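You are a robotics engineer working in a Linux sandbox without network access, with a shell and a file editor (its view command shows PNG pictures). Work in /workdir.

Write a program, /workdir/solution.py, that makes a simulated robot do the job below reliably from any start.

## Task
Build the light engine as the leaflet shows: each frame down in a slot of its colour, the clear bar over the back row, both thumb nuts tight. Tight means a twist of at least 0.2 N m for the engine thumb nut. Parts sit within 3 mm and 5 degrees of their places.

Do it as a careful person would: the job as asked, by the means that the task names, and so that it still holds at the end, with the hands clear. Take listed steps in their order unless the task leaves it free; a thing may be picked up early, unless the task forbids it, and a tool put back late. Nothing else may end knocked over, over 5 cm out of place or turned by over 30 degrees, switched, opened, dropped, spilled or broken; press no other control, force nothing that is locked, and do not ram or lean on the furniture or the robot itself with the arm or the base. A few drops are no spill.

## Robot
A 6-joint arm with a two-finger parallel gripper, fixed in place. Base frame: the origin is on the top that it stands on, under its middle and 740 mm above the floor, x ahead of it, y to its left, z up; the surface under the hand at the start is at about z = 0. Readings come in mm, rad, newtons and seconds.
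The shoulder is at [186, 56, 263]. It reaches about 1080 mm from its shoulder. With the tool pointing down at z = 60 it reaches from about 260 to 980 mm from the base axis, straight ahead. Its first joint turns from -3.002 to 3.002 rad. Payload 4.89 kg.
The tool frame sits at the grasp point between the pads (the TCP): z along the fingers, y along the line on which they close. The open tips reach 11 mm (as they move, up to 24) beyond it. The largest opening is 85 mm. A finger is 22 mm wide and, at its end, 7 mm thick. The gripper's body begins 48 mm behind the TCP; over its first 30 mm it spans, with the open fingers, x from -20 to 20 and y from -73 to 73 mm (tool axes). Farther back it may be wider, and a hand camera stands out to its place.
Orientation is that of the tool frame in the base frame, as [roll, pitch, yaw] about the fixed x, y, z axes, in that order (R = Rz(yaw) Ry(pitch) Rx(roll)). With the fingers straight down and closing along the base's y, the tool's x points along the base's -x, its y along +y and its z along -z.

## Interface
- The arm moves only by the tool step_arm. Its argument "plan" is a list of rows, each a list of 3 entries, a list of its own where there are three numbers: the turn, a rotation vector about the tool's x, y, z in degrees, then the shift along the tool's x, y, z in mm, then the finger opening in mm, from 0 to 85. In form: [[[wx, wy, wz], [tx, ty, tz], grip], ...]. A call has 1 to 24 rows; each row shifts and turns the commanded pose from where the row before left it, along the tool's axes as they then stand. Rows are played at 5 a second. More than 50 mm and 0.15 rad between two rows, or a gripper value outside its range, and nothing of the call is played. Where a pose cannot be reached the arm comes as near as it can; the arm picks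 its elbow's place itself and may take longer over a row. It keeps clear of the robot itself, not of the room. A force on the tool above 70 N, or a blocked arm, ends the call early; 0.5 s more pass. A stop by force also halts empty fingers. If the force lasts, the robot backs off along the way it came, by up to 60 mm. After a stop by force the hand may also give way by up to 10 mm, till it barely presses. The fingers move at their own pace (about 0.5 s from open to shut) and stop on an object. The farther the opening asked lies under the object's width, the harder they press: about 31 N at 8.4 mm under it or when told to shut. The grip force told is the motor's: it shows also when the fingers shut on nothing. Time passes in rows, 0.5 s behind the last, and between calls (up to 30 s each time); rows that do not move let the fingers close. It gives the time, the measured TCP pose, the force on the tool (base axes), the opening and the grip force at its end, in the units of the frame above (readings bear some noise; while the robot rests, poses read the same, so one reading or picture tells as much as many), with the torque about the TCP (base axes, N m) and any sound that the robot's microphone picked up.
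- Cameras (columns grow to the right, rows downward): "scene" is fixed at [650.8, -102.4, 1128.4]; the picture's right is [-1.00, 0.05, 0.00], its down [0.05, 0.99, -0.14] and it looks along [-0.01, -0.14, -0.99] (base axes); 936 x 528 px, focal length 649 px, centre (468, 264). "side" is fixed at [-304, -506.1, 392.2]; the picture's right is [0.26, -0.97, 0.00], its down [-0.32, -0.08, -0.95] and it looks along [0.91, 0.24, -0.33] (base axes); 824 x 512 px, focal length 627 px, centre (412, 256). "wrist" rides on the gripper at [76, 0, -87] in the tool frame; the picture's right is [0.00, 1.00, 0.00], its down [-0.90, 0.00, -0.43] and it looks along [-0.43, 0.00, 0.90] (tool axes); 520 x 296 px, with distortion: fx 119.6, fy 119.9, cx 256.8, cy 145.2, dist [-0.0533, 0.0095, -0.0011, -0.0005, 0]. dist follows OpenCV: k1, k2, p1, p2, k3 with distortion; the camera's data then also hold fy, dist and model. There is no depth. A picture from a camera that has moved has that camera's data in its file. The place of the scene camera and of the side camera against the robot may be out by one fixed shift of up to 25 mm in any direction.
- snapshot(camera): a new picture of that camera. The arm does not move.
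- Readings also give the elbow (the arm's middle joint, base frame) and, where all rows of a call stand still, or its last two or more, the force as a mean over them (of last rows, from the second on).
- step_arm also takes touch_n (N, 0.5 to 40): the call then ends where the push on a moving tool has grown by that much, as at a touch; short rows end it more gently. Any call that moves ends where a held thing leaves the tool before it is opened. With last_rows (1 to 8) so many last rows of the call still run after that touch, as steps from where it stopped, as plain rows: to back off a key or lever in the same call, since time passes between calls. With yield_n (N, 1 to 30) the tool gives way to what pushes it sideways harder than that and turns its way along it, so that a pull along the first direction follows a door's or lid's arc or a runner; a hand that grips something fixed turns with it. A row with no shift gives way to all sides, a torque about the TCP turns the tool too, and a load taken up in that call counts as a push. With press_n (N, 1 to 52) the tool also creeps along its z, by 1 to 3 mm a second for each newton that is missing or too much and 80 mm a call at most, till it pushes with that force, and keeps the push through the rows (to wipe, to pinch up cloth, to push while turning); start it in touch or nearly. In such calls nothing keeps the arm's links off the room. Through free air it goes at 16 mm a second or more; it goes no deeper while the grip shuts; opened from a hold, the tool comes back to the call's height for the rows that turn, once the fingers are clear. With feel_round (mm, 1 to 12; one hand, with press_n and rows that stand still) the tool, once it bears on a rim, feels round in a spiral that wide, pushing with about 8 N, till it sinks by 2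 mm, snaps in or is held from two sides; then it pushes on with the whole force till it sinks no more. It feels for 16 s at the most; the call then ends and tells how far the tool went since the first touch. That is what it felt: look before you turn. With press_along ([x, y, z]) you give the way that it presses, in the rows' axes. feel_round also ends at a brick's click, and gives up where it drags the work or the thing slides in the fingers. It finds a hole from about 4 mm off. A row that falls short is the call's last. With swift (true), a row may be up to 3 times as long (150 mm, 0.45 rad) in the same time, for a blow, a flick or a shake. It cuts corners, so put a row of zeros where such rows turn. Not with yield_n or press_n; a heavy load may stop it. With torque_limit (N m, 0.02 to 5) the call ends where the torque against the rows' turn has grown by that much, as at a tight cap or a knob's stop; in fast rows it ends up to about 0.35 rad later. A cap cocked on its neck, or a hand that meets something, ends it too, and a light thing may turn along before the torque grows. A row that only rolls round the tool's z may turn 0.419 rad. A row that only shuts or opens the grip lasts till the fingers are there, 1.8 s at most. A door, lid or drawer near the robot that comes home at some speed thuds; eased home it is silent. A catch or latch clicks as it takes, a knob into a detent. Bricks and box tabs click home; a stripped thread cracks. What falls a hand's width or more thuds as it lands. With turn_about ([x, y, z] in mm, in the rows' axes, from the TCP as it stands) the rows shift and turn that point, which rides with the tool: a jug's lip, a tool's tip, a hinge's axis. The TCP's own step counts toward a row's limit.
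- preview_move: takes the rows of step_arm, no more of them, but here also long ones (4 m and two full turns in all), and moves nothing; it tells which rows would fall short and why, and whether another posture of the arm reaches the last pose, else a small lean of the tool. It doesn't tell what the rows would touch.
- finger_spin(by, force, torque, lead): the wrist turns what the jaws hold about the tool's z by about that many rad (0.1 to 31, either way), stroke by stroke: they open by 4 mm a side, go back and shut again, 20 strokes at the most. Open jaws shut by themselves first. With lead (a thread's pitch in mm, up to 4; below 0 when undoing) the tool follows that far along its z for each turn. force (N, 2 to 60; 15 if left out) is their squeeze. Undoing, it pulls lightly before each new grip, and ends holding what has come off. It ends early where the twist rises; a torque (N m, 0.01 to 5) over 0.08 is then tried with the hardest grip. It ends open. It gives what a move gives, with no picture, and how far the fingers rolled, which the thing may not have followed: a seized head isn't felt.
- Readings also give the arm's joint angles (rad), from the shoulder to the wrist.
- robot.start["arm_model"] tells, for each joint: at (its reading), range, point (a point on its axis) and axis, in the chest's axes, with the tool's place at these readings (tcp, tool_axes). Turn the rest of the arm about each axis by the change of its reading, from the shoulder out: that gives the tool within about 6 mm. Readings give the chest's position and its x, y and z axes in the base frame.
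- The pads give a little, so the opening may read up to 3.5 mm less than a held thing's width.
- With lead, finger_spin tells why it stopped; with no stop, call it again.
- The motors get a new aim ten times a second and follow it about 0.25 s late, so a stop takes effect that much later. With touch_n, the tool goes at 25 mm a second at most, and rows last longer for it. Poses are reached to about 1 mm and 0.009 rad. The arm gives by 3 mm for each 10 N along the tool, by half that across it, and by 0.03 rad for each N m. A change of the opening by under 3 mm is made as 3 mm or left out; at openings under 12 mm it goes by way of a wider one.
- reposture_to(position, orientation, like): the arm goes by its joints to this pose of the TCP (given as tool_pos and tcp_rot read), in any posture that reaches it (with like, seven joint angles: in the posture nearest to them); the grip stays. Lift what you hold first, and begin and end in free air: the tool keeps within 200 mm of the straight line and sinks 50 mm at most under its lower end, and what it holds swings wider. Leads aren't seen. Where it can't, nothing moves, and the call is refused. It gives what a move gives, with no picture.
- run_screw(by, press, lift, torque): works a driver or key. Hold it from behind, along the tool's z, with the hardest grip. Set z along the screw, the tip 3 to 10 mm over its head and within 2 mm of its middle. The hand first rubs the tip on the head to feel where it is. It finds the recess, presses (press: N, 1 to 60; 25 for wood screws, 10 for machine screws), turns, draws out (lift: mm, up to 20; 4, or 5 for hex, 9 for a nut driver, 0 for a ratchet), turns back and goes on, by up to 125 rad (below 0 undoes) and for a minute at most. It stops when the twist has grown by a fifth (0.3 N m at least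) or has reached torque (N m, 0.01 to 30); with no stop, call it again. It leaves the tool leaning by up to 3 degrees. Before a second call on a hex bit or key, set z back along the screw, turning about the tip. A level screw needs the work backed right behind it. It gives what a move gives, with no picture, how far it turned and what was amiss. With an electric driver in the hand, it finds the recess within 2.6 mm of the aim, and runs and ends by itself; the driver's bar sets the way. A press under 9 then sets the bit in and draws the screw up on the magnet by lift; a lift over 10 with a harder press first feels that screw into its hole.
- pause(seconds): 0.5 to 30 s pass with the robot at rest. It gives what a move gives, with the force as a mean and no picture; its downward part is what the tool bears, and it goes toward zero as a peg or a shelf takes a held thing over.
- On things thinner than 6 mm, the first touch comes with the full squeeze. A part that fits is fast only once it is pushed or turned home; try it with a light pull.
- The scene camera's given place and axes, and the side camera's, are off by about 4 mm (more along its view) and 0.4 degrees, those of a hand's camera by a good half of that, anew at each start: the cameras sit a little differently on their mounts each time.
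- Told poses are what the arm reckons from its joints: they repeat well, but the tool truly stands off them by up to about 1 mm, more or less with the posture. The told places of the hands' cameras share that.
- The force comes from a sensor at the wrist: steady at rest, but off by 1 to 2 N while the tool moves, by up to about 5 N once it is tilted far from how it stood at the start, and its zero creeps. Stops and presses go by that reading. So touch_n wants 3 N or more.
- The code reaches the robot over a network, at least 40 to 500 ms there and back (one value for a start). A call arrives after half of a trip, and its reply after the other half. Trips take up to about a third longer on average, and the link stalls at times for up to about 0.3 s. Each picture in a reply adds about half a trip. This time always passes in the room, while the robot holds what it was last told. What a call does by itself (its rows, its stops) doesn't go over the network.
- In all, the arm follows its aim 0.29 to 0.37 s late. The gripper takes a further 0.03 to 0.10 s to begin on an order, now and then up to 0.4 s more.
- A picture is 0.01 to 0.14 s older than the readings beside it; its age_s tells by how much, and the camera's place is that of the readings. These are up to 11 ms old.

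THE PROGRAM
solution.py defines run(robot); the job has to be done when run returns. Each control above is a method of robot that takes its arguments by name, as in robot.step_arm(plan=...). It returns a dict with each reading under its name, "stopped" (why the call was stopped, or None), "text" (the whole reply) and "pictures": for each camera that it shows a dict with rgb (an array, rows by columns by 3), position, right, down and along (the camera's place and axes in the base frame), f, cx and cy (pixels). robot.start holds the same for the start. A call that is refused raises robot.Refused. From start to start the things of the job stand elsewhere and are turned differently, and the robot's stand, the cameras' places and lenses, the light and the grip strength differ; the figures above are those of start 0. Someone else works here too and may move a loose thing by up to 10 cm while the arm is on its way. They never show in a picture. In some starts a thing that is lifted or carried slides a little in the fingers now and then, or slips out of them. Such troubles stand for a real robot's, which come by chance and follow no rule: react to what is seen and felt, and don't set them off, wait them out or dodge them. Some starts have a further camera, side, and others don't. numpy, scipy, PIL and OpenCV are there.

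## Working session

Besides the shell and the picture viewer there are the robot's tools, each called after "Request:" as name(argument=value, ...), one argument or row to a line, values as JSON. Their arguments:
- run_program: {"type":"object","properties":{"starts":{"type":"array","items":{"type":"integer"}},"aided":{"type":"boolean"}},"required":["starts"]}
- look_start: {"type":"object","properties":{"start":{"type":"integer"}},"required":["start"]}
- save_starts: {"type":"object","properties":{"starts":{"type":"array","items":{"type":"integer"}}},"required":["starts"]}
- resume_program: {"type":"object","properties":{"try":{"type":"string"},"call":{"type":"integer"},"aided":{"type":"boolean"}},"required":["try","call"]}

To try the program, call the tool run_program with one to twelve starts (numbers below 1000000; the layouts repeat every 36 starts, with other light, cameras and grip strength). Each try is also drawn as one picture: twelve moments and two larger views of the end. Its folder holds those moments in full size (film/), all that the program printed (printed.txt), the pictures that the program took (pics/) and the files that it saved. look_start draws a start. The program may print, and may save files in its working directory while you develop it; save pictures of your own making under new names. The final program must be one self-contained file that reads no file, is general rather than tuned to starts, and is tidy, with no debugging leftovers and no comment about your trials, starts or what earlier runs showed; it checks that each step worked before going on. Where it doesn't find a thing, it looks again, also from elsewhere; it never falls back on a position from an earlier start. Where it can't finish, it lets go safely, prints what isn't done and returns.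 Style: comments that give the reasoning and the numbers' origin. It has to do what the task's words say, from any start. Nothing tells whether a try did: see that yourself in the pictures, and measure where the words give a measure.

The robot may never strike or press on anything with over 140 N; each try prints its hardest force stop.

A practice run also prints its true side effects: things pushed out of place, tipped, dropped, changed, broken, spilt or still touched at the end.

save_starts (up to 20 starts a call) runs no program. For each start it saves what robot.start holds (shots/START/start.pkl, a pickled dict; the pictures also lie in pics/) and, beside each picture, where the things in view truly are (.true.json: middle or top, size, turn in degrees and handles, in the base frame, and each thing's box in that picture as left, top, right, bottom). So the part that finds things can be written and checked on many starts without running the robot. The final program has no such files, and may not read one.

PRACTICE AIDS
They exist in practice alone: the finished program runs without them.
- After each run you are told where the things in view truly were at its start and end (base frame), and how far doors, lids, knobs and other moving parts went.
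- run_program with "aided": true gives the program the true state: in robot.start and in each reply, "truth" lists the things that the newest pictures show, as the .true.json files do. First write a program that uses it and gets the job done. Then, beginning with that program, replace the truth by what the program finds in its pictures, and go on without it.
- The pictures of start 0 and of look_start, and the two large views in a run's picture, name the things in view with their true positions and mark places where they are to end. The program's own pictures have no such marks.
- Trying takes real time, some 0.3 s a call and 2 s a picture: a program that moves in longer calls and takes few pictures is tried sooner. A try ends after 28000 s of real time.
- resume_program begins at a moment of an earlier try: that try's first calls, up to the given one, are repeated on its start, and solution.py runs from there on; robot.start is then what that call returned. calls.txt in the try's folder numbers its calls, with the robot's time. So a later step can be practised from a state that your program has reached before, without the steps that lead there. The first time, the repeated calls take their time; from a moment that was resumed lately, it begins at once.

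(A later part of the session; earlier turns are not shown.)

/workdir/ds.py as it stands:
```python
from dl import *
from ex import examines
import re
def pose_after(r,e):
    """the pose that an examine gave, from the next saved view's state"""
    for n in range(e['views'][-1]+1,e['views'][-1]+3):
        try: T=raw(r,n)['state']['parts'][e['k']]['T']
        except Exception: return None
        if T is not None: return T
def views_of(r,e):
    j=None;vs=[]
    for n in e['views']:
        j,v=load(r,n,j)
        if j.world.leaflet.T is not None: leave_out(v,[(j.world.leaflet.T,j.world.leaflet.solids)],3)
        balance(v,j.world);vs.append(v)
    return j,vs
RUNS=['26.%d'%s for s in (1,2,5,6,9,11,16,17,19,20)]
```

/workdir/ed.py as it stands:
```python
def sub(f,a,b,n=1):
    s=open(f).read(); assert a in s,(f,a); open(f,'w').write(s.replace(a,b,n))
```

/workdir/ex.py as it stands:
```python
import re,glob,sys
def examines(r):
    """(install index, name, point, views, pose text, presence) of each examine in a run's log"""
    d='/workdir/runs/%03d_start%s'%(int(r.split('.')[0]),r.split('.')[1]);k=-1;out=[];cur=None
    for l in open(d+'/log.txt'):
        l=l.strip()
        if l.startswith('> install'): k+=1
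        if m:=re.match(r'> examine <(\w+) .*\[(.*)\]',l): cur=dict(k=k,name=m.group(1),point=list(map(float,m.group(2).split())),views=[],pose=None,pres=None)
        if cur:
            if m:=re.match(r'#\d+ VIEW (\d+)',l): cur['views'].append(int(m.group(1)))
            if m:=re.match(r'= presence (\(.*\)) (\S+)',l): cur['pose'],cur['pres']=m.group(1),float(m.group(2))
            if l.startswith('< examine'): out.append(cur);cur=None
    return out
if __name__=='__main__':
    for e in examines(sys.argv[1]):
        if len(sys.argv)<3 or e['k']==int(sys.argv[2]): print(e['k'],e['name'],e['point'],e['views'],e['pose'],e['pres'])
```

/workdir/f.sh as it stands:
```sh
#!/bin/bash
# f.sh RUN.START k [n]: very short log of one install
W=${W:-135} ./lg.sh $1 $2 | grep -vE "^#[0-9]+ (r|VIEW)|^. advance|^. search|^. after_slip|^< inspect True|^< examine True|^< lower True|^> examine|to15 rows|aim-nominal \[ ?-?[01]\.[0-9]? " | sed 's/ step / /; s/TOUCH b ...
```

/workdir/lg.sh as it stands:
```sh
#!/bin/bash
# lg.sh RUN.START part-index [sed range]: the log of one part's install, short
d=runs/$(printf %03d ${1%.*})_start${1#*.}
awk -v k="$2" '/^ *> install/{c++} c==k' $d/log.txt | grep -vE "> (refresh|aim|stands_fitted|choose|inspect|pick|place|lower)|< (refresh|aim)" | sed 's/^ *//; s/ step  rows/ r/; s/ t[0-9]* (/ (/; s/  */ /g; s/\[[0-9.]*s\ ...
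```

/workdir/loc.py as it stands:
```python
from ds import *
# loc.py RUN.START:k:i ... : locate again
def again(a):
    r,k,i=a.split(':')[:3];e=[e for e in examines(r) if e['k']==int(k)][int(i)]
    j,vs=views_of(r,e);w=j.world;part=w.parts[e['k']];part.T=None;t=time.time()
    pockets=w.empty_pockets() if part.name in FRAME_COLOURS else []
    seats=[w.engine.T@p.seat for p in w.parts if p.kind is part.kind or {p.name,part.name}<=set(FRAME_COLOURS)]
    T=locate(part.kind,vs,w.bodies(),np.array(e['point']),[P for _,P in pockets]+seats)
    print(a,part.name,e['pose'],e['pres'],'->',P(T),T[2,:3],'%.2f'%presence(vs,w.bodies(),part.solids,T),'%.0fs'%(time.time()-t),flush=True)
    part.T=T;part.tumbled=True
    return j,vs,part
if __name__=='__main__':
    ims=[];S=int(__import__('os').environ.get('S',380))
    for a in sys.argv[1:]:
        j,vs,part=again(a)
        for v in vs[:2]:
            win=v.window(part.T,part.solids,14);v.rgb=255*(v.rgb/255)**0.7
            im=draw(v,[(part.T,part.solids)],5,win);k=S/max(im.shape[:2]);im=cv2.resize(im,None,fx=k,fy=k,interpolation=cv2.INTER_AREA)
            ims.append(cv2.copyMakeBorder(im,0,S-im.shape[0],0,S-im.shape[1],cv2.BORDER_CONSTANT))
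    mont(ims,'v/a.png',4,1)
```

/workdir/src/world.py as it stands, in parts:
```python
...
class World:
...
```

```bash
cd /workdir; export OMP_NUM_THREADS=1 OPENBLAS_NUM_THREADS=1; W=330 python3 t28.py 28 | cut -c1-330; grep -h "= leaflet" runs/028_start54/log.txt | awk 'NR<4||NR%4==0' | tr -s ' ' | tr '\n' ' '
```

```text
13 0 prism ok (815 -148 15 u90) w30:45>45t (488 113 -0 u0) w30:0>0e
13 9 orange ok (800 -358 0 u0) w6:0>0e
13 13 white ok x (272 -362 3 u90) w36:22>68t (94 -427 -0 u0) w36:0>0e
13 14 white FAILED (161 5 95 u36) NONE x x x (143 -84 123 u98) (185 -86 43 u7) w40:40>40t!pick x w36:37>30e!pick x x x x (228 -117 42 u154) x w36:44>44t!pick x x (140 128 121 u93) NONE (141 130 83 u56) (110 126 43 u163) !insp NONE (109 125 44 u164) NONE (108 126 44 u162) NONE (108 126 44 u163) NONE (107 125 43 u160) NONE (108 12
13 16 lens ok (275 -174 0 u0) w40:8>8e
13 17 bar ok (630 -156 4 u0) w14:0>0e feel
13 18 nut ok (454 150 13 u90) w25:45>45t (511 -41 -0 u0) w25:0>0e feel
13 19 nut ok (720 -196 17 u90) w25:15>0t (670 -73 13 u90) w25:38>52t (541 -39 -0 u0) w25:0>0e
22 6 brown ok x x (406 -213 12 u91) w40:3>3t (496 -518 3 u90) w36:60>30t (395 -548 -0 u0) w36:0>0e
22 7 yellow ok (708 -125 30 u90) (700 -125 30 u90) w40:0>0t!pick w40:0>0t (440 -478 18 u90) w6:52>38t (577 -491 -0 u0) w36:0>0e
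22 10 orange ok (478 -148 30 u90) w6:16>16t (264 -316 3 u90) w36:60>30t (455 -517 -0 u0) w36:0>0e
22 11 teal ok (668 -79 22 u41) w6:20>20t (468 -474 3 u90) w36:60>30t (277 -337 -0 u0) w36:0>0e
22 13 white ok (823 -201 -0 u0) w36:0>0e
22 15 fan ok (804 -322 6 u90) w40:22>68t (456 -549 -0 u0) w40:0>0e
22 18 nut ok (301 -441 20 u180) w25:52>38t (356 -376 13 u90) w25:38>52t (394 -368 -0 u0) w25:0>0e
22 19 nut ok (280 -311 13 u90) SLIP (175 -310 20 u180) w25:52>38t (381 -365 13 u90) w25:38>52t SLIP (384 -373 3 u51) w25:21>30t (273 -339 -0 u0) w25:0>0e
54 1 red FAILED (459 -414 6 u90) (464 -398 4 u90) w36:0>0t!pick NONE (464 -398 4 u90) NONE (464 -398 4 u90) NONE (464 -398 4 u90) NONE (464 -398 4 u90) NONE (464 -398 4 u90) NONE (464 -398 4 u90) NONE (464 -398 4 u90) NONE (464 -398 4 u90) NONE (464 -398 4 u90) NONE (464 -398 4 u90) NONE (464 -398 4 u90) NONE (464 -398 4 u90) NO
54 4 brown ok (649 -131 26 u99) x w6:40>60t!pick x (674 -330 4 u0) w36:0>0e
54 5 brown ok (196 -366 3 u90) w36:0>0t (115 -547 3 u90) w36:30>60t (264 -587 -0 u0) w36:0>0e SLIP (294 -556 3 u90) w36:60>30t (442 -588 -0 u0) w36:0>0e
54 6 brown ok (367 -339 7 u90) w36:0>0t (464 -589 3 u90) w36:60>30t (203 -590 -0 u0) w36:0>0e
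54 9 orange ok (322 -330 4 u0) w36:0>0e
54 11 teal ok (614 -148 12 u90) (614 -146 11 u89) !insp w40:9>9t (339 -575 3 u90) w36:45>45t (446 -590 -0 u0) w36:0>0e
54 13 white FAILED (585 -216 32 u90) NONE x x (523 -193 52 u180) NONE x x (631 -228 15 u90) (635 -225 15 u90) w40:0>0t!pick NONE (635 -225 15 u90) NONE (635 -225 15 u90) NONE (635 -225 15 u90) NONE (635 -225 15 u90) NONE (635 -225 15 u90) NONE (635 -225 15 u90) NONE (635 -225 15 u90) NONE (635 -225 15 u90) NONE (635 -225 15 u90)
54 15 fan ok (813 -390 0 u0) w40:0>0e
54 16 lens ok (589 -340 4 u0) w40:0>0e !fit (610 -272 17 u0)
54 15 fan ok w40:0>0e feel !fit (610 -272 16 u0) w40:0>0e
54 17 bar FAILED (519 -240 19 u18) NONE (517 -233 36 u76) NONE (517 -229 38 u104) NONE (520 -233 36 u76) NONE (507 -231 38 u76) NONE (505 -226 49 u47) (524 -232 38 u75) w14:46>46t!pick NONE (530 -232 38 u75) NONE (517 -228 37 u105) NONE (521 -232 35 u75) NONE (522 -232 37 u75) NONE (520 -232 37 u75) NONE (532 -232 38 u75) NONE (
54 19 nut ok (513 -433 13 u90) w25:38>52t (323 -560 -0 u0) w25:0>0e !fit (610 -271 18 u0)
54 15 fan ok w40:0>0e !fit (609 -272 16 u0) w40:0>0e !fit (610 -272 16 u0) w40:0>0e !fit (610 -272 16 u0) w40:0>0e !fit (610 -272 16 u0) w40:0>0e
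8 0 prism ok (783 559 0 u0) w30:0>0e
8 5 brown ok x x (705 341 7 u90) w36:0>0t unload (562 316 3 u90) w36:45>45t (324 344 -0 u0) w36:0>0e
8 6 brown ok (824 337 20 u54) w6:3>3t (680 -261 18 u90) w6:30>60t (685 -245 0 u0) w36:0>0e
8 9 orange ok (889 252 22 u90) w36:0>0t (462 211 3 u90) w36:60>30t (506 227 0 u0) w36:0>0e
8 13 white ok (558 -41 6 u0) w36:0>0e
8 15 fan ok (645 -63 6 u90) w40:0>0t (669 -241 6 u90) w40:22>68t (413 -255 0 u0) w40:0>0e
8 18 nut ok (680 366 20 u180) w25:52>38t (491 405 13 u90) w25:45>45t (473 405 -0 u0) w25:0>0e
8 19 nut ok (891 374 5 u53) w25:3>52t (474 225 -0 u0) w25:0>0e feel
= leaflet (432.3 -138.1 0.0 y2.1 u0.0) = leaflet (436.0 -135.4 0.0 y6.9 u0.0) = leaflet (432.8 -133.9 0.0 y6.7 u0.0) = leaflet (455.0 -131.3 0.0 y5.5 u0.0) = leaflet (465.5 -165.0 0.0 y5.1 u0.0) = leaflet (482.6 -159.5 0.0 y9.0 u0.0) = leaflet (481.6 -158.6 0.0 y8.5 u0.0) = leaflet (474.7 -162.3 0.0 y5.3 u0.0) 
```

```bash
cd /workdir; grep -n -B12 -A8 "STOP.*\(70\|above\|too\)" runs/028_start22/log.txt | grep -v "^--" | sed 's/^[0-9]*-* *//' | cut -c1-170 | head -40; grep -h STOP runs/028_start22/log.txt | sed 's/.*STOP//; s/[0-9]*://' | sort | uniq -c
```

```text
#356 step  rows10 t586 (728.6 -133.1 85.3 y93.0 u180.0) F [-0.4  0.4  0. ] w54.5    
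#357 VIEW 65 wrist
> refresh View [ 728.  -123.7   30. ]
< refresh None [0.1s]
= presence (708.7 -124.8 30.0 y83.2 u90.0) 1.58
< inspect True [0.3s]
> choose <yellow (708.7 -124.8 30.0 y83.2 u90.0)> (623.8 -93.5 12.0 y45.1 u0.0)
< choose Move(w40 (729.0 -129.8 40.6 y92.8 u180.0) o54 -> (452.5 -493.4 28.6 y47.8 u180.0) o54 table) [6.3s]
> pick <yellow (708.7 -124.8 30.0 y83.2 u90.0)> Move(w40 (729.0 -129.8 40.6 y92.8 u180.0) o54 -> (452.5 -493.4 28.6 y47.8 u180.0) o54 table)
#361 step  rows1 t594 (729.2 -130.0 85.2 y92.9 u180.0) F [-0.2  0.3  0.3] w54.5    
#362 step to5 rows12 t597 (729.0 -130.1 41.3 y92.9 u180.0) F [-0.7 -0.4  0.3] w54.5    
#363 step  rows1 t599 (729.0 -130.1 41.5 y92.6 u180.0) F [-0.7  0.2  0.3] w40.0    
:      #364 step to15 rows9 t601 (728.9 -129.2 68.1 y92.6 u179.8) F [-0.3  0.9  0.4] w40.5 STOP  8: the force on the tool passed its lim   
#365 step  rows1 t602 (729.6 -129.4 68.2 y92.6 u179.9) F [-0.4 -0.2  0.1] w54.5    
#366 step  rows3 t604 (729.2 -129.2 113.6 y92.6 u179.9) F [-0.8 -0.6  0.1] w54.5    
> relocate <yellow None> [ 728.7 -123.8   30. ]
> examine <yellow None> [ 728.7 -123.8   30. ]
#368 step  rows2 t605 (729.2 -133.2 80.4 y92.6 u165.1) F [-1.1  1.1  1.6] w54.5    
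#369 VIEW 66 wrist
#371 step  rows1 t607 (729.4 -133.3 111.9 y92.6 u165.1) F [-0.7  0.9  0.8] w54.5    
#372 step  rows16 t611 (736.9 -118.6 113.0 y-147.1 u164.8) F [0.1 0.2 0.5] w54.5    
#1210 step  rows11 t2133 (271.8 -300.0 82.8 y-54.0 u179.9) F [0.  0.7 0.6] w39.6    
#1211 VIEW 201 wrist
> refresh View [ 273.7 -303.    12.7]
< refresh None [0.0s]
= presence (279.7 -311.8 12.7 y35.9 u90.0) 1.97
< inspect True [0.2s]
> choose <nut (279.7 -311.8 12.7 y35.9 u90.0)> (763.8 -93.2 63.0 y0.1 u0.0)
< choose Move(w25 (272.1 -301.2 32.6 y-54.1 u180.0) o39 -> (393.7 -366.9 32.7 y-45.0 u180.0) o39 table) [9.1s]
> pick <nut (279.7 -311.8 12.7 y35.9 u90.0)> Move(w25 (272.1 -301.2 32.6 y-54.1 u180.0) o39 -> (393.7 -366.9 32.7 y-45.0 u180.0) o39 table)
#1215 step  rows1 t2144 (271.5 -300.9 77.6 y-53.9 u179.9) F [0.3 0.2 1.2] w39.6    
#1216 step to5 rows12 t2147 (272.1 -302.7 31.6 y-53.9 u179.9) F [-0.2 -0.1  0.4] w39.6    
#1217 step  rows1 t2149 (272.1 -302.6 31.5 y-54.4 u179.9) F [-0.5  0.2  0.4] w23.9    
:        #1218 step to15 rows9 t2151 (272.8 -302.5 76.6 y-54.4 u179.9) F [-0.2  0.   0.1] w0.0 STOP  9: the held thing left the tool; the co   
> after_slip 
#1219 step to15 rows4 t2154 (272.7 -302.4 109.1 y-54.4 u179.9) F [-0.5 -0.1 -0.4] w0.0    
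< after_slip None [0.0s]
> advance <nut None> (763.8 -93.2 63.0 y0.1 u0.0)
> search <nut None>
#1220 step  rows1 t2155 (272.7 -302.3 109.0 y-54.4 u179.9) F [-0.3 -0.2 -0.2] w85.1    
     32    TOUCH by as much as was asked; the    
      4    TOUCH by as much as was asked; the c   
      1    the force on the tool passed its lim   
      2    the held thing left the tool; the co   
      1  the twist at the wrist rose to the torqu 0.716  
      1  the twist at the wrist rose to the torqu 12.217  
```

```bash
cd /workdir; export OMP_NUM_THREADS=1 OPENBLAS_NUM_THREADS=1; ./f.sh 28.54 2 24; echo; ./f.sh 28.54 14 50 | cut -c1-150 | tail -n +6 | grep -v "relocate None" | head -34; sed -i "s/^RUNS=.*/RUNS=['26.%d'%s for s in (1,2,5,6,9,11,16,17,19,20)]+['28.%d'%s for s in (54,8,13,22)]/" ds.py
```

```text
> install <red (256 -372 6 y-2 u0)>
> watch_leaflet 
> settle_leaflet [View]
< settle_leaflet None 
= leaflet (432 -133 0 y6 u0)
< watch_leaflet None 
< choose Move(w36 (256 -372 57 y87 u180) o50 -> (412 -271 63 y-180 u180) o50 engine) 
= presence (255 -371 6 y-2 u0) 1.58
#61 to5 (255 -372 56 y87 u179) F [0. 1 0.9] w49 
< pick True 
> insert Move(w36 (255 -371 57 y87 u180) o50 -> (412 -271 63 y-180 u180) o50 engine)
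DROPPED red (412 -270 110 y180 u179)
= peaks [[ 421 -400 10. ]]
= presence (459 -414 6 y-103 u90) 2.43
= presence (459 -414 6 y-104 u90) 2.50
#99 to5 (432 -407 28 y-14 u179) F [0 1 0.3] w50 
> relocate <red (459 -414 6 y-104 u90)> [ 435. -408 6. ]
= presence (464 -397 3 y-105 u89) 2.52
< relocate None 
< pick False 
< choose None 
> relocate <red (464 -397 3 y-105 u89)> [ 439 -391 3.8]
= presence (463 -397 3 y-105 u89) 2.65
< relocate None 

< watch_leaflet None 
< choose Move(w36 (752 -376 57 y87 u180) o50 -> (610 -195 63 y-180 u180) o50 engine) 
= presence (753 -376 6 y-2 u0) 1.42
#1099 to5 (754 -376 57 y88 u179) F [0 1 1.2] w49 
< pick True 
> insert Move(w36 (753 -376 57 y87 u180) o50 -> (610 -195 63 y-180 u180) o50 engine)
DROPPED white (611 -195 112 y-179 u179)
= peaks [[ 694 -104 10. ] [ 479 -159 10. ] [ 604 -249 22. ] [784 65 10. ] [ 584 -159 10. ] [ 954 -269 10. ] [ 4
= presence (584 -215 31 y137 u90) 0.54
> relocate <white (584 -215 31 y137 u90)> [ 584 -195 31.7]
= presence (611 -248 33 y83 u90) 0.30
< examine False 
= peaks [[694 -99 10. ] [ 524 -174 22. ] [ 614 -249 22. ] [ 134 -164 40. ] [ 549 -439 13. ] [ 449 -244 22. ] [ 
= presence (559 -193 51 y90 u180) 0.42
< examine False 
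= presence (523 -193 52 y45 u180) 0.61
> relocate <white (523 -193 52 y45 u180)> [ 523 -193 32.1]
= presence (522 -193 52 y45 u180) 0.44
< examine False 
= peaks [[ 694 -104 10. ] [ 524 -174 22. ] [ 609 -249 22. ] [ 139 -164 40. ] [ 469 -264 22. ] [ 549 -439 13. ] 
= presence (537 -179 31 y-44 u90) 0.42
< examine False 
= presence (631 -228 15 y-42 u90) 2.39
= presence (631 -228 15 y-42 u90) 2.68
#1223 to5 (626 -251 38 y137 u179) F [1 1 0.9] w53 STOP 12: T
> relocate <white (631 -228 15 y-42 u90)> [ 617 -243 15. ]
= presence (634 -225 15 y-41 u90) 2.72
< pick False 
< choose None 
> relocate <white (634 -225 15 y-41 u90)> [ 621 -240 15. ]
= presence (635 -225 15 y-42 u90) 2.80
< choose None 
> relocate <white (635 -225 15 y-42 u90)> [ 621 -240 15. ]
= presence (634 -225 15 y138 u90) 2.88
```

```bash
cd /workdir; export OMP_NUM_THREADS=1 OPENBLAS_NUM_THREADS=1; S=330 timeout 400 python3 loc.py 28.54:1:0 28.54:1:2 28.54:13:0 28.54:13:7 28.54:17:0 28.54:17:1
```

```text
28.54:1:0 red (459.1 -414.3 6.0 y-103.7 u90.0) 2.43 -> (459.1 -414.3 6.0 y-103.7 u90.0) [0. 1. 0.] 2.43 8s
28.54:1:2 red (463.8 -397.9 3.9 y-105.1 u89.7) 2.65 -> (463.8 -397.9 3.9 y-105.1 u89.7) [-0.02  1.    0.01] 2.65 7s
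28.54:13:0 white (584.7 -215.9 31.7 y137.2 u90.0) 0.54 -> (584.7 -215.9 31.7 y137.2 u90.0) [-1.  0.  0.] 0.54 8s
28.54:13:7 white (634.7 -225.3 15.0 y-41.6 u90.0) 2.72 -> (634.7 -225.3 15.0 y-41.7 u90.0) [ 0.  1. -0.] 2.71 7s
28.54:17:0 bar (609.7 -271.9 16.3 y0.6 u0.0) 1.42 -> (599.6 -285.2 23.8 y-115.9 u32.2) [ 0.02 -0.53  0.85] 0.03 37sTraceback (most recent call last):
  File "/workdir/loc.py", line 15, in <module>
    j,vs,part=again(a)
              ~~~~~^^^
  File "/workdir/loc.py", line 4, in again
    r,k,i=a.split(':')[:3];e=[e for e in examines(r) if e['k']==int(k)][int(i)]
                             ~~~~~~~~~~~~~~~~~~~~~~~~~~~~~~~~~~~~~~~~~~^^^^^^^^
IndexError: list index out of range
```

View /workdir/v/a.png

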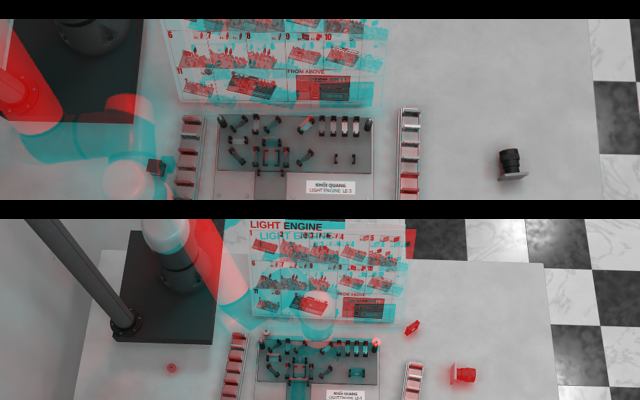

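```bash
cd /workdir; export OMP_NUM_THREADS=1 OPENBLAS_NUM_THREADS=1; python3 - <<'E'
from ed import sub
sub('ex.py',"    for l in open(d+'/log.txt'):\n        l=l.strip()\n        if l.startswith('> install'): k+=1\n","    from dl import World\n    names=[p.name for p in World().parts];top=-1\n    for l in open(d+'/log.txt'):\n        l=l.strip()\n        if m:=re.match(r'> install <(\\w+)',l):\n            if top<19 and names[top+1]==m.group(1): top+=1;k=top\n            else: k=names.index(m.group(1))\n")
E
python3 ex.py 28.54 17 | head -4;  S=330 timeout 400 python3 loc.py 28.54:1:0 28.54:1:2 28.54:13:0 28.54:13:7 28.54:17:0 28.54:17:1
```

```text
17 bar [504.6, -169.9, 14.0] [338, 339, 340] (519.2 -239.6 19.2 y-4.0 u18.3) 0.59
17 bar [518.8, -242.9, 29.2] [341, 342, 343] (517.3 -232.6 35.9 y-4.0 u76.0) 1.07
17 bar [518.0, -222.4, 38.5] [344, 345, 346] (517.1 -228.7 37.5 y175.8 u103.5) 0.97
17 bar [516.4, -238.9, 35.0] [347, 348, 349] (520.2 -232.7 35.6 y-4.0 u75.9) 1.06
28.54:1:0 red (459.1 -414.3 6.0 y-103.7 u90.0) 2.43 -> (459.1 -414.3 6.0 y-103.7 u90.0) [0. 1. 0.] 2.43 9s
28.54:1:2 red (463.8 -397.9 3.9 y-105.1 u89.7) 2.65 -> (463.8 -397.9 3.9 y-105.1 u89.7) [-0.02  1.    0.01] 2.65 7s
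28.54:13:0 white (584.7 -215.9 31.7 y137.2 u90.0) 0.54 -> (584.7 -215.9 31.7 y137.2 u90.0) [-1.  0.  0.] 0.54 8s
28.54:13:7 white (634.7 -225.3 15.0 y-41.6 u90.0) 2.72 -> (634.7 -225.3 15.0 y-41.7 u90.0) [ 0.  1. -0.] 2.71 7s
28.54:17:0 bar (519.2 -239.6 19.2 y-4.0 u18.3) 0.59 -> (519.2 -239.6 19.2 y-4.0 u18.3) [0.03 0.31 0.95] 0.59 23s
28.54:17:1 bar (517.3 -232.6 35.9 y-4.0 u76.0) 1.07 -> (517.3 -232.6 35.9 y-4.0 u76.0) [ 0.02 -0.97  0.24] 1.07 22s
```

View /workdir/v/a.png

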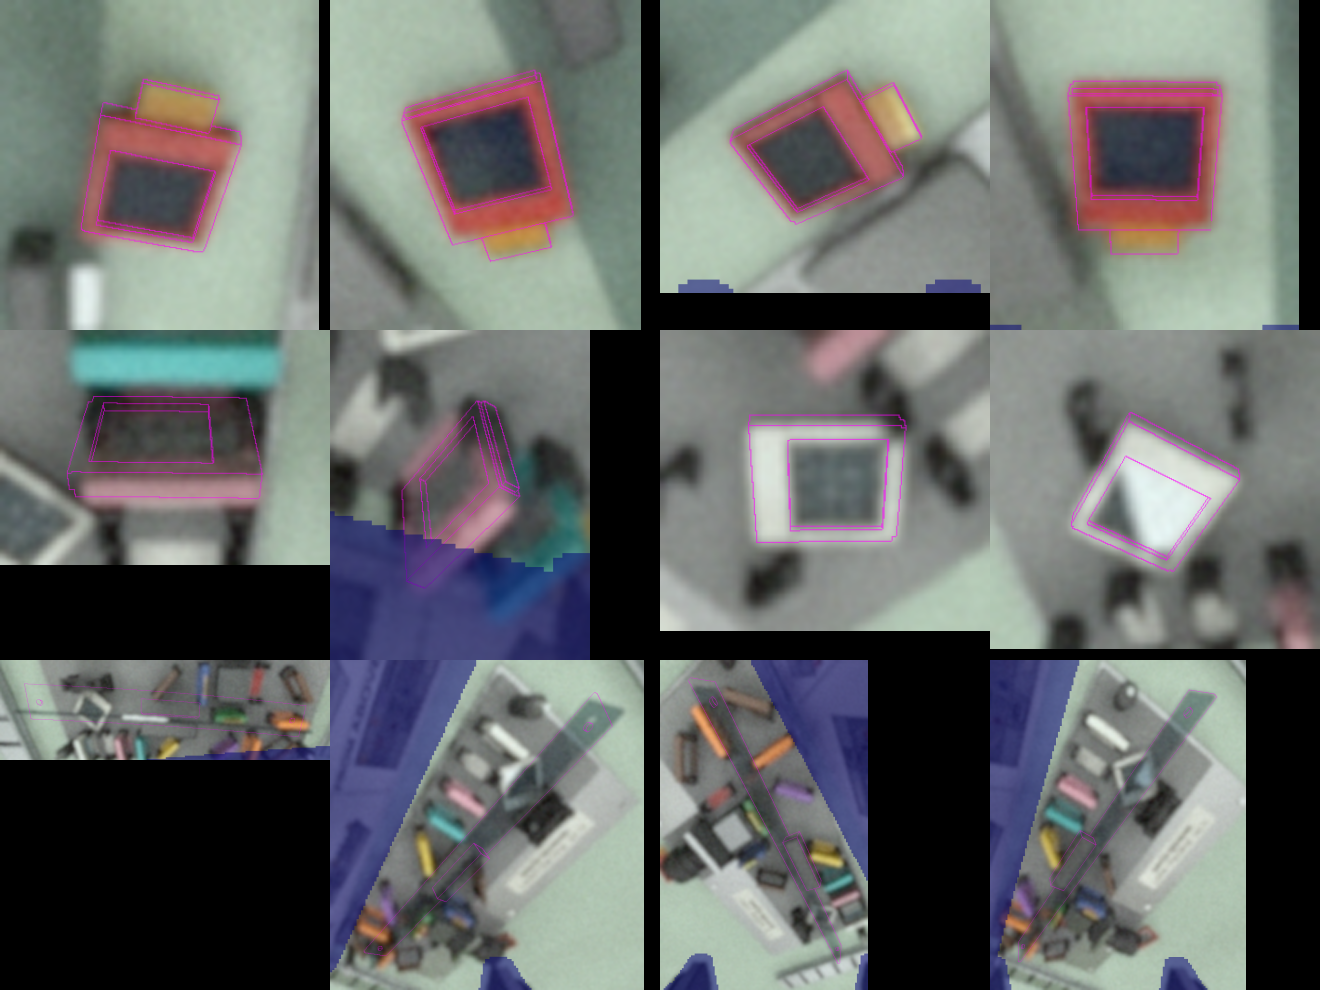

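```bash
cd /workdir; W=175 ./lg.sh 28.54 2 | grep -A7 -m1 "presence (459.* 2.50" ; echo; W=175 ./lg.sh 28.54 14 | grep -A6 -m1 "presence (631.* 2.68"; echo; for a in "28.22 8" "28.54 5"; do W=175 ./lg.sh $a | grep -B6 -m1 "> relocate" | head -7; echo; done; grep -h "< pick False" runs/02[68]*/log.txt | wc -l;  grep -h "< pick True" runs/02[68]*/log.txt | wc -l; W=200 ./lg.sh 28.13 15 | grep -E "DROPPED|peaks|presence|> examine" | head -14
```

```text
= presence (459.3 -414.3 6.0 y-104.2 u90.0) 2.50
< inspect True 
< choose Move(w36 (432.1 -407.4 28.0 y-14.2 u180.0) o50 -> (443.7 -586.9 25.0 y-14.2 u180.0) o50 table) 
#97 r1 (432.5 -407.7 81.1 y-14.3 u179.9) F [-0.8 0.6 -0.1] w50.5 
#98 r1 (432.7 -407.5 73.0 y-14.3 u179.9) F [0.6 0.8 1. ] w50.5 
#99 step to5 rows12 (432.5 -407.2 28.3 y-14.3 u179.9) F [0.3 1.4 0.3] w50.5 
#100 r1 (432.4 -406.8 30.0 y-14.3 u180.0) F [-0.1 1.5 5.5] w0.0 
#101 r1 (432.3 -406.8 29.8 y-14.3 u180.0) F [0. 0.4 0.9] w49.6 

= presence (631.1 -228.6 15.0 y-42.3 u90.0) 2.68
< inspect True 
< choose Move(w40 (626.5 -251.5 36.6 y137.7 u180.0) o54 -> (385.2 -571.9 24.6 y92.7 u180.0) o54 table) 
#1223 step to5 rows12 (626.9 -251.2 38.4 y137.7 u179.7) F [1.2 1.8 0.9] w53.9 STOP 12: TOUCH by as much as was asked; the 
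#1224 r1 (624.5 -255.2 42.5 y137.8 u179.3) F [-7.8 -9.2 9. ] w6.5 
#1225 r1 (624.9 -254.9 42.5 y137.6 u179.4) F [3.7 2.4 0.9] w54.2 
#1226 r3 (626.6 -251.5 82.9 y138.1 u179.9) F [1.8 1.1 0.4] w54.2 

#361 r1 (729.2 -130.0 85.2 y92.9 u180.0) F [-0.2 0.3 0.3] w54.5 
#362 step to5 rows12 (729.0 -130.1 41.3 y92.9 u180.0) F [-0.7 -0.4 0.3] w54.5 
#363 r1 (729.0 -130.1 41.5 y92.6 u180.0) F [-0.7 0.2 0.3] w40.0 
#364 step to15 rows9 (728.9 -129.2 68.1 y92.6 u179.8) F [-0.3 0.9 0.4] w40.5 STOP 8: the force on the tool passed its lim 
#365 r1 (729.6 -129.4 68.2 y92.6 u179.9) F [-0.4 -0.2 0.1] w54.5 
#366 r3 (729.2 -129.2 113.6 y92.6 u179.9) F [-0.8 -0.6 0.1] w54.5 
> relocate <yellow None> [ 728.7 -123.8 30. ]

< choose Move(w6 (602.6 -136.2 39.3 y-177.6 u140.3) o20 -> (377.7 -587.6 42.6 y-180.0 u120.0) o20 table) 
#392 r1 (603.3 -136.6 84.3 y-177.5 u140.2) F [ 2.4 -0.7 -0.5] w20.1 
#393 step to5 rows12 (602.6 -136.3 38.7 y-177.5 u140.2) F [ 2.2 -0.2 0.5] w20.1 
#394 r1 (602.6 -136.3 38.7 y-177.5 u140.2) F [ 1.9 0.1 -0.4] w0.0 
#395 r1 (602.6 -136.3 38.6 y-177.5 u140.2) F [ 1.9 0.3 -0.2] w20.1 
#396 r4 (602.3 -136.3 83.6 y-177.5 u140.2) F [ 1.8 0.8 -2. ] w20.1 
> relocate <brown (647.6 -129.6 25.5 y35.5 u99.4)> [ 628. -131.6 22.2]

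26
642
= presence (375.8 -140.5 6.0 y-5.6 u0.0) 2.04
DROPPED white (462.7 -355.5 110.5 y0.4 u179.6)
= peaks [[188.3 12.9 10. ] [ 443.3 -307.1 22. ] [ 138.3 -147.1 40. ] [ 368.3 -387.1 10. ] [ 363.3 -317.1 16. ] [ 238.3 -102.1 10. ] [ 128.3 -332.1 10. ] [ 493.3 -372.1 40. ] [ 133.3 -437.1 10. ] [ 158
> examine <white None> [188.3 12.9 10. ]
= presence (161.1 4.7 95.1 y-49.2 u35.9) 0.85
> examine <white None> [165.1 -6.3 111.3]
= presence (161.2 -31.0 18.0 y-27.6 u90.0) -0.03
= peaks [[173.3 27.9 10. ] [218.3 -92.1 10. ] [148.3 -82.1 40. ] [ 378.3 -167.1 28. ] [638.3 -32.1 13. ] [ 43.3 -262.1 10. ] [ 443.3 -312.1 22. ] [698.3 -27.1 10. ] [ 343.3 -287.1 28. ] [ 368.3 -377.1
> examine <white None> [173.3 27.9 10. ]
= presence (165.3 52.7 40.0 y-90.5 u180.0) 0.10
> examine <white None> [165.1 -6.3 30. ]
= presence (143.2 -26.2 120.6 y28.6 u101.7) 0.32
= peaks [[148.3 -77.1 40. ] [148.3 62.9 40. ] [218.3 -92.1 10. ] [ 453.3 -317.1 22. ] [423.3 187.9 10. ] [738.3 -27.1 10. ] [ 363.3 -377.1 10. ] [628.3 -22.1 10. ] [ 378.3 -167.1 28. ] [163.3 162.9 10
> examine <white None> [148.3 -77.1 40. ]
```

```bash
cd /workdir && ls && wc -l src/*.py && cat mk.py
```

```text
base_x.py
cal12.pkl
cfg.py
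cols.pkl
dev.py
dl.py
drop.py
ds.py
e1.py
e2.py
e3.py
ed.py
eng_scene.pkl
ex.py
exs.py
exv.py
f.sh
fit1.pkl
geo.py
inhand.pkl
lay
leaf.py
lg.sh
loc.py
log.txt
mk.py
model0.py
model1.py
model2.py
mont.py
o.txt
o1.txt
o2.txt
obs.pkl
old
pics
runs
shapefit.py
shots
solution.py
src
start0
sv.py
sz.py
t1.py
t10.py
t11.py
t12.py
t13.py
t14.py
t15.py
t16.py
t17.py
t18.out
t18.py
t19.py
t2.py
t20.py
t21.py
t22.py
t23.py
t24.py
t25.py
t26.py
t27.py
t28.py
t3.py
t30.py
t31.py
t32.py
t33.py
t34.py
t35.py
t36.out
t36.py
t37.py
t38.py
t39.py
t4.py
t40.py
t5.py
t6.py
t7.py
t8.py
t9.py
tt.py
v
x1.py
x10.py
x11.py
x2.py
x3.py
x4.py
x5.py
x6.py
x7.py
x8.py
x9.py
xbase.py
   152 src/arm.py
   298 src/eyes.py
   127 src/fallen.py
   313 src/job.py
   216 src/models.py
   287 src/plan.py
   306 src/sight.py
   298 src/vision.py
   127 src/world.py
  2124 total
import sys,re
files=['src/%s.py'%n for n in 'vision arm models world sight fallen plan eyes job'.split()]+sys.argv[1:]
out=[re.sub(r'^from (vision|arm|models|world|sight|fallen|plan|eyes|job) import \*\n','',open(f).read(),flags=re.M).strip('\n') for f in files]
open('solution.py','w').write('\n\n\n'.join(out)+'\n')
```

```bash
cd /workdir && cat src/fallen.py
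```

```text
from sight import *

# ---------------------------------------------------------------------------------------------
# Finding a part that has fallen: it may lie any way up, and on or against anything.
# ---------------------------------------------------------------------------------------------

@functools.lru_cache(None)
def points_of(kind):
    """A few hundred points that fill a part evenly, from its middle."""
    points, gap = [], min(kind.radius / 4, 14)
    for s, _ in telling(kind.solids):
        axes = [np.linspace(-1, 1, int(2 * h / gap + 1.5) + 1) for h in s.half]
        X = np.stack(np.meshgrid(*axes), -1).reshape(-1, 3)
        if s.round:
            X[:, :2] /= np.maximum(np.hypot(X[:, 0], X[:, 1]), 1)[:, None]
        points.append(apply(s.T, X * s.half))
    return np.concatenate(points) - kind.centre


class Volume:
    """The marks that several views give for a kind of part, summed at a grid of points over the table."""

    def __init__(self, kind, views, bodies, lo, hi, step):
        self.kind, self.step = kind, step
        axes = [np.arange(a, b, step) for a, b in zip((*lo, step / 2), (*hi, 100))]
        self.X = np.stack(np.meshgrid(*axes, indexing='ij'), -1)
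        self.top = skyline(bodies, self.X[:, :, 0, :2])
        rows = self.X.reshape(len(self.X), -1, 3)
        self.marks, self.seen = np.zeros((2,) + self.X.shape[:3], np.float32)
        for view in views:
            evidence = Evidence(view, bodies, anywhere=True)
            marks = np.max([evidence.marks(paint) for paint in {name for _, name in telling(kind.solids)}], 0)
            if step > 4:
                marks = cv2.dilate(marks, np.ones((3, 3), np.uint8))    # a thin part mustn't slip through a coarse grid
            clear = apply(inv(view.T), rows)[..., 2] < sample(view, rows, evidence.depth) + step
            self.marks += (clear * sample(view, rows, marks)).reshape(self.marks.shape)
            self.seen += (clear * sample(view, rows, evidence.counts)).reshape(self.marks.shape)

    def peaks(self, near):
        """The points round which the views agree best that there is such a part, best first."""
        height = self.X[..., 2] - cv2.dilate(self.top, np.ones((3, 3), np.uint8))[..., None]
        agreed = np.maximum(self.marks / (self.seen + 0.5) - 0.35, 0) * (height < 45)
        size = min(self.kind.radius, 40) / 2 / self.step
        score = blur(agreed.sum(2).astype(np.float32), size)
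        score /= 1 + (np.linalg.norm(self.X[:, :, 0, :2] - near[:2], axis=2) / 200) ** 2
        tops = np.argwhere((score == cv2.dilate(score, np.ones((9, 9), np.uint8))) & (score > 0.01))
        return [np.r_[self.X[i, j, 0, :2], min(self.top[i, j], 30) + 10] for i, j in sorted(tops, key=lambda t: -score[tuple(t)])]

    def landings(self, turns, count):
        """Lets the part down at every place of the grid, in each of the turns; gives the poses that
        cover most marks, no two alike."""
        points, (nx, ny, nz) = points_of(self.kind), self.marks.shape
        rim = int(self.kind.radius / self.step) + 2
        places = (np.arange(rim, nx - rim)[:, None] * ny + np.arange(rim, ny - rim)).ravel()
        # The grid is coarse, so a wall counts only from one step in.
        top, marks = cv2.erode(self.top, np.ones((3, 3), np.uint8)).ravel(), self.marks.reshape(-1, nz)
        found, poses = [], []
        for R in turns:
            d = points @ R.T
            cells = places[:, None] + np.round(d[:, :2] / self.step).astype(int) @ (ny, 1)
            z = (top[cells] - d[:, 2]).max(1)
            score = marks[cells, np.clip((z[:, None] + d[:, 2]) / self.step, 0, nz - 1).astype(int)].mean(1)
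            k = np.argmax(score)
            found.append((score[k], pose((*self.X[:, :, 0].reshape(-1, 3)[places[k], :2], z[k]), R) @ pose(-self.kind.centre)))
        for _, T in sorted(found, key=lambda f: -f[0]):
            if len(poses) < count and all(self.kind.apart(T, P) > self.kind.radius / 3 for P in poses):
                poses.append(T)
        return poses


def twins(kind, T):
    """The poses in which a part fills nearly the same room as at T, but lies another way round."""
    hull = points_of(kind) + kind.centre
    middle, size = (hull.min(0) + hull.max(0)) / 2, np.ptp(hull, axis=0)
    found = [T]
    for R in Rotation.create_group('O').as_matrix():
        P = T @ pose(middle, R) @ pose(-middle)
        if np.abs(np.abs(R) @ size - size).max() < 6.5 and all(kind.apart(P, Q) > 3 for Q in found):
            found.append(P)
    return found[1:]


def rested(kind, T, others):
    """T moved up or down to rest on what lies under it. What rises over a point by more than 4 mm stands beside it."""
    X = apply(T, points_of(kind) + kind.centre)
    sunk = skyline(others, X[:, :2]) - X[:, 2]
    lowest = X[:, 2] < X[:, 2].min() + 2
    return lifted(T, sunk[(sunk < 0) | (lowest & (sunk < 4))].max(initial=-X[:, 2].min()))


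def locate(kind, views, others, point, places):
    """The pose of a fallen part near a point, from close views. `places` are poses that it may have
    dropped into, such as pockets."""
    reach, step = 1.7 * kind.radius + 8, max(2.0, kind.radius / 30)
    volume = Volume(kind, views, others, point[:2] - reach, point[:2] + reach, step)
    level, free, guided = (6, 6, 0, 0, 0, 12), (6, 6, 3, 12, 12, 12), (1, 1, 1, 0, 0, 1)

    def settled(T, spread, softs):
        T = T if spread is guided else rested(kind, T, others)
        return fit(views, others, kind.solids, T, spread, pose(apply(T, kind.centre)), softs)[0], spread

    def ranked(tries):
        # Leaning has three more ways to suit the pictures than lying level, so it has to suit them clearly better.
        # So has a frame on its head, which is rare and from above looks much like an upright one.
        loss = misfit(views, others, kind.solids, [T for T, _ in tries] + [None])[:, 0]
        gain = (loss[-1] - loss[:-1]) * [(0.88 if spread is free else 1) * (0.91 if kind.name in FRAME_COLOURS and T[2, 2] < -0.97 else 1)
                                         for T, spread in tries]
        return [tries[k] for k in np.argsort(-gain)]

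    # The bar is too long to tumble in a fall: it lands with its handle up, and at most leans on something.
    tumbles, yaws, dice = kind.name != 'bar', np.arange(0, 360, min(10, 250 / kind.radius)), np.random.default_rng(0)
    flats = volume.landings([rot_z(yaw) @ R for R in (RESTS if tumbles else RESTS[:1]) for yaw in yaws], 5 if tumbles else 2)
    turns = (Rotation.random(2500, dice).as_matrix() if tumbles else
             [T[:3, :3] @ rot(lean) for T in flats for lean in dice.normal(0, (0.4, 0.15, 0.1), (700, 3))])
    tries = [(T, level) for T in flats] + [(T, free) for T in flats[:2] + volume.landings(turns, 7 if tumbles else 4)]
    tries += [(T, guided) for T in places if np.linalg.norm((apply(T, kind.centre) - point)[:2]) < 45]
    tries = ranked([settled(T, spread, (3, 2, 2, 1)) for T, spread in tries])[:3]
    tries += [(P, spread) for T, spread in tries[:2] if tumbles for P in twins(kind, T)]
    tries = ranked([settled(T, spread, (2, 1, 0.5, 0)) for T, spread in tries])
    T, spread = tries[0]
    if spread is free:
        # A lean of a few degrees may be none at all.
        up = T[2, :3]
        face = np.eye(3)[np.argmax(np.abs(up))] * np.sign(up[np.argmax(np.abs(up))])
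        upright = T @ pose(kind.centre, rot(np.cross(face, up))) @ pose(-kind.centre)
        T, spread = ranked([settled(T, free, (0.5, 0, 0)), settled(upright, level, (1, 0.5, 0))])[0]
    return max((T @ S for S in kind.turns), key=lambda P: round(P[2, 2], 2))
```

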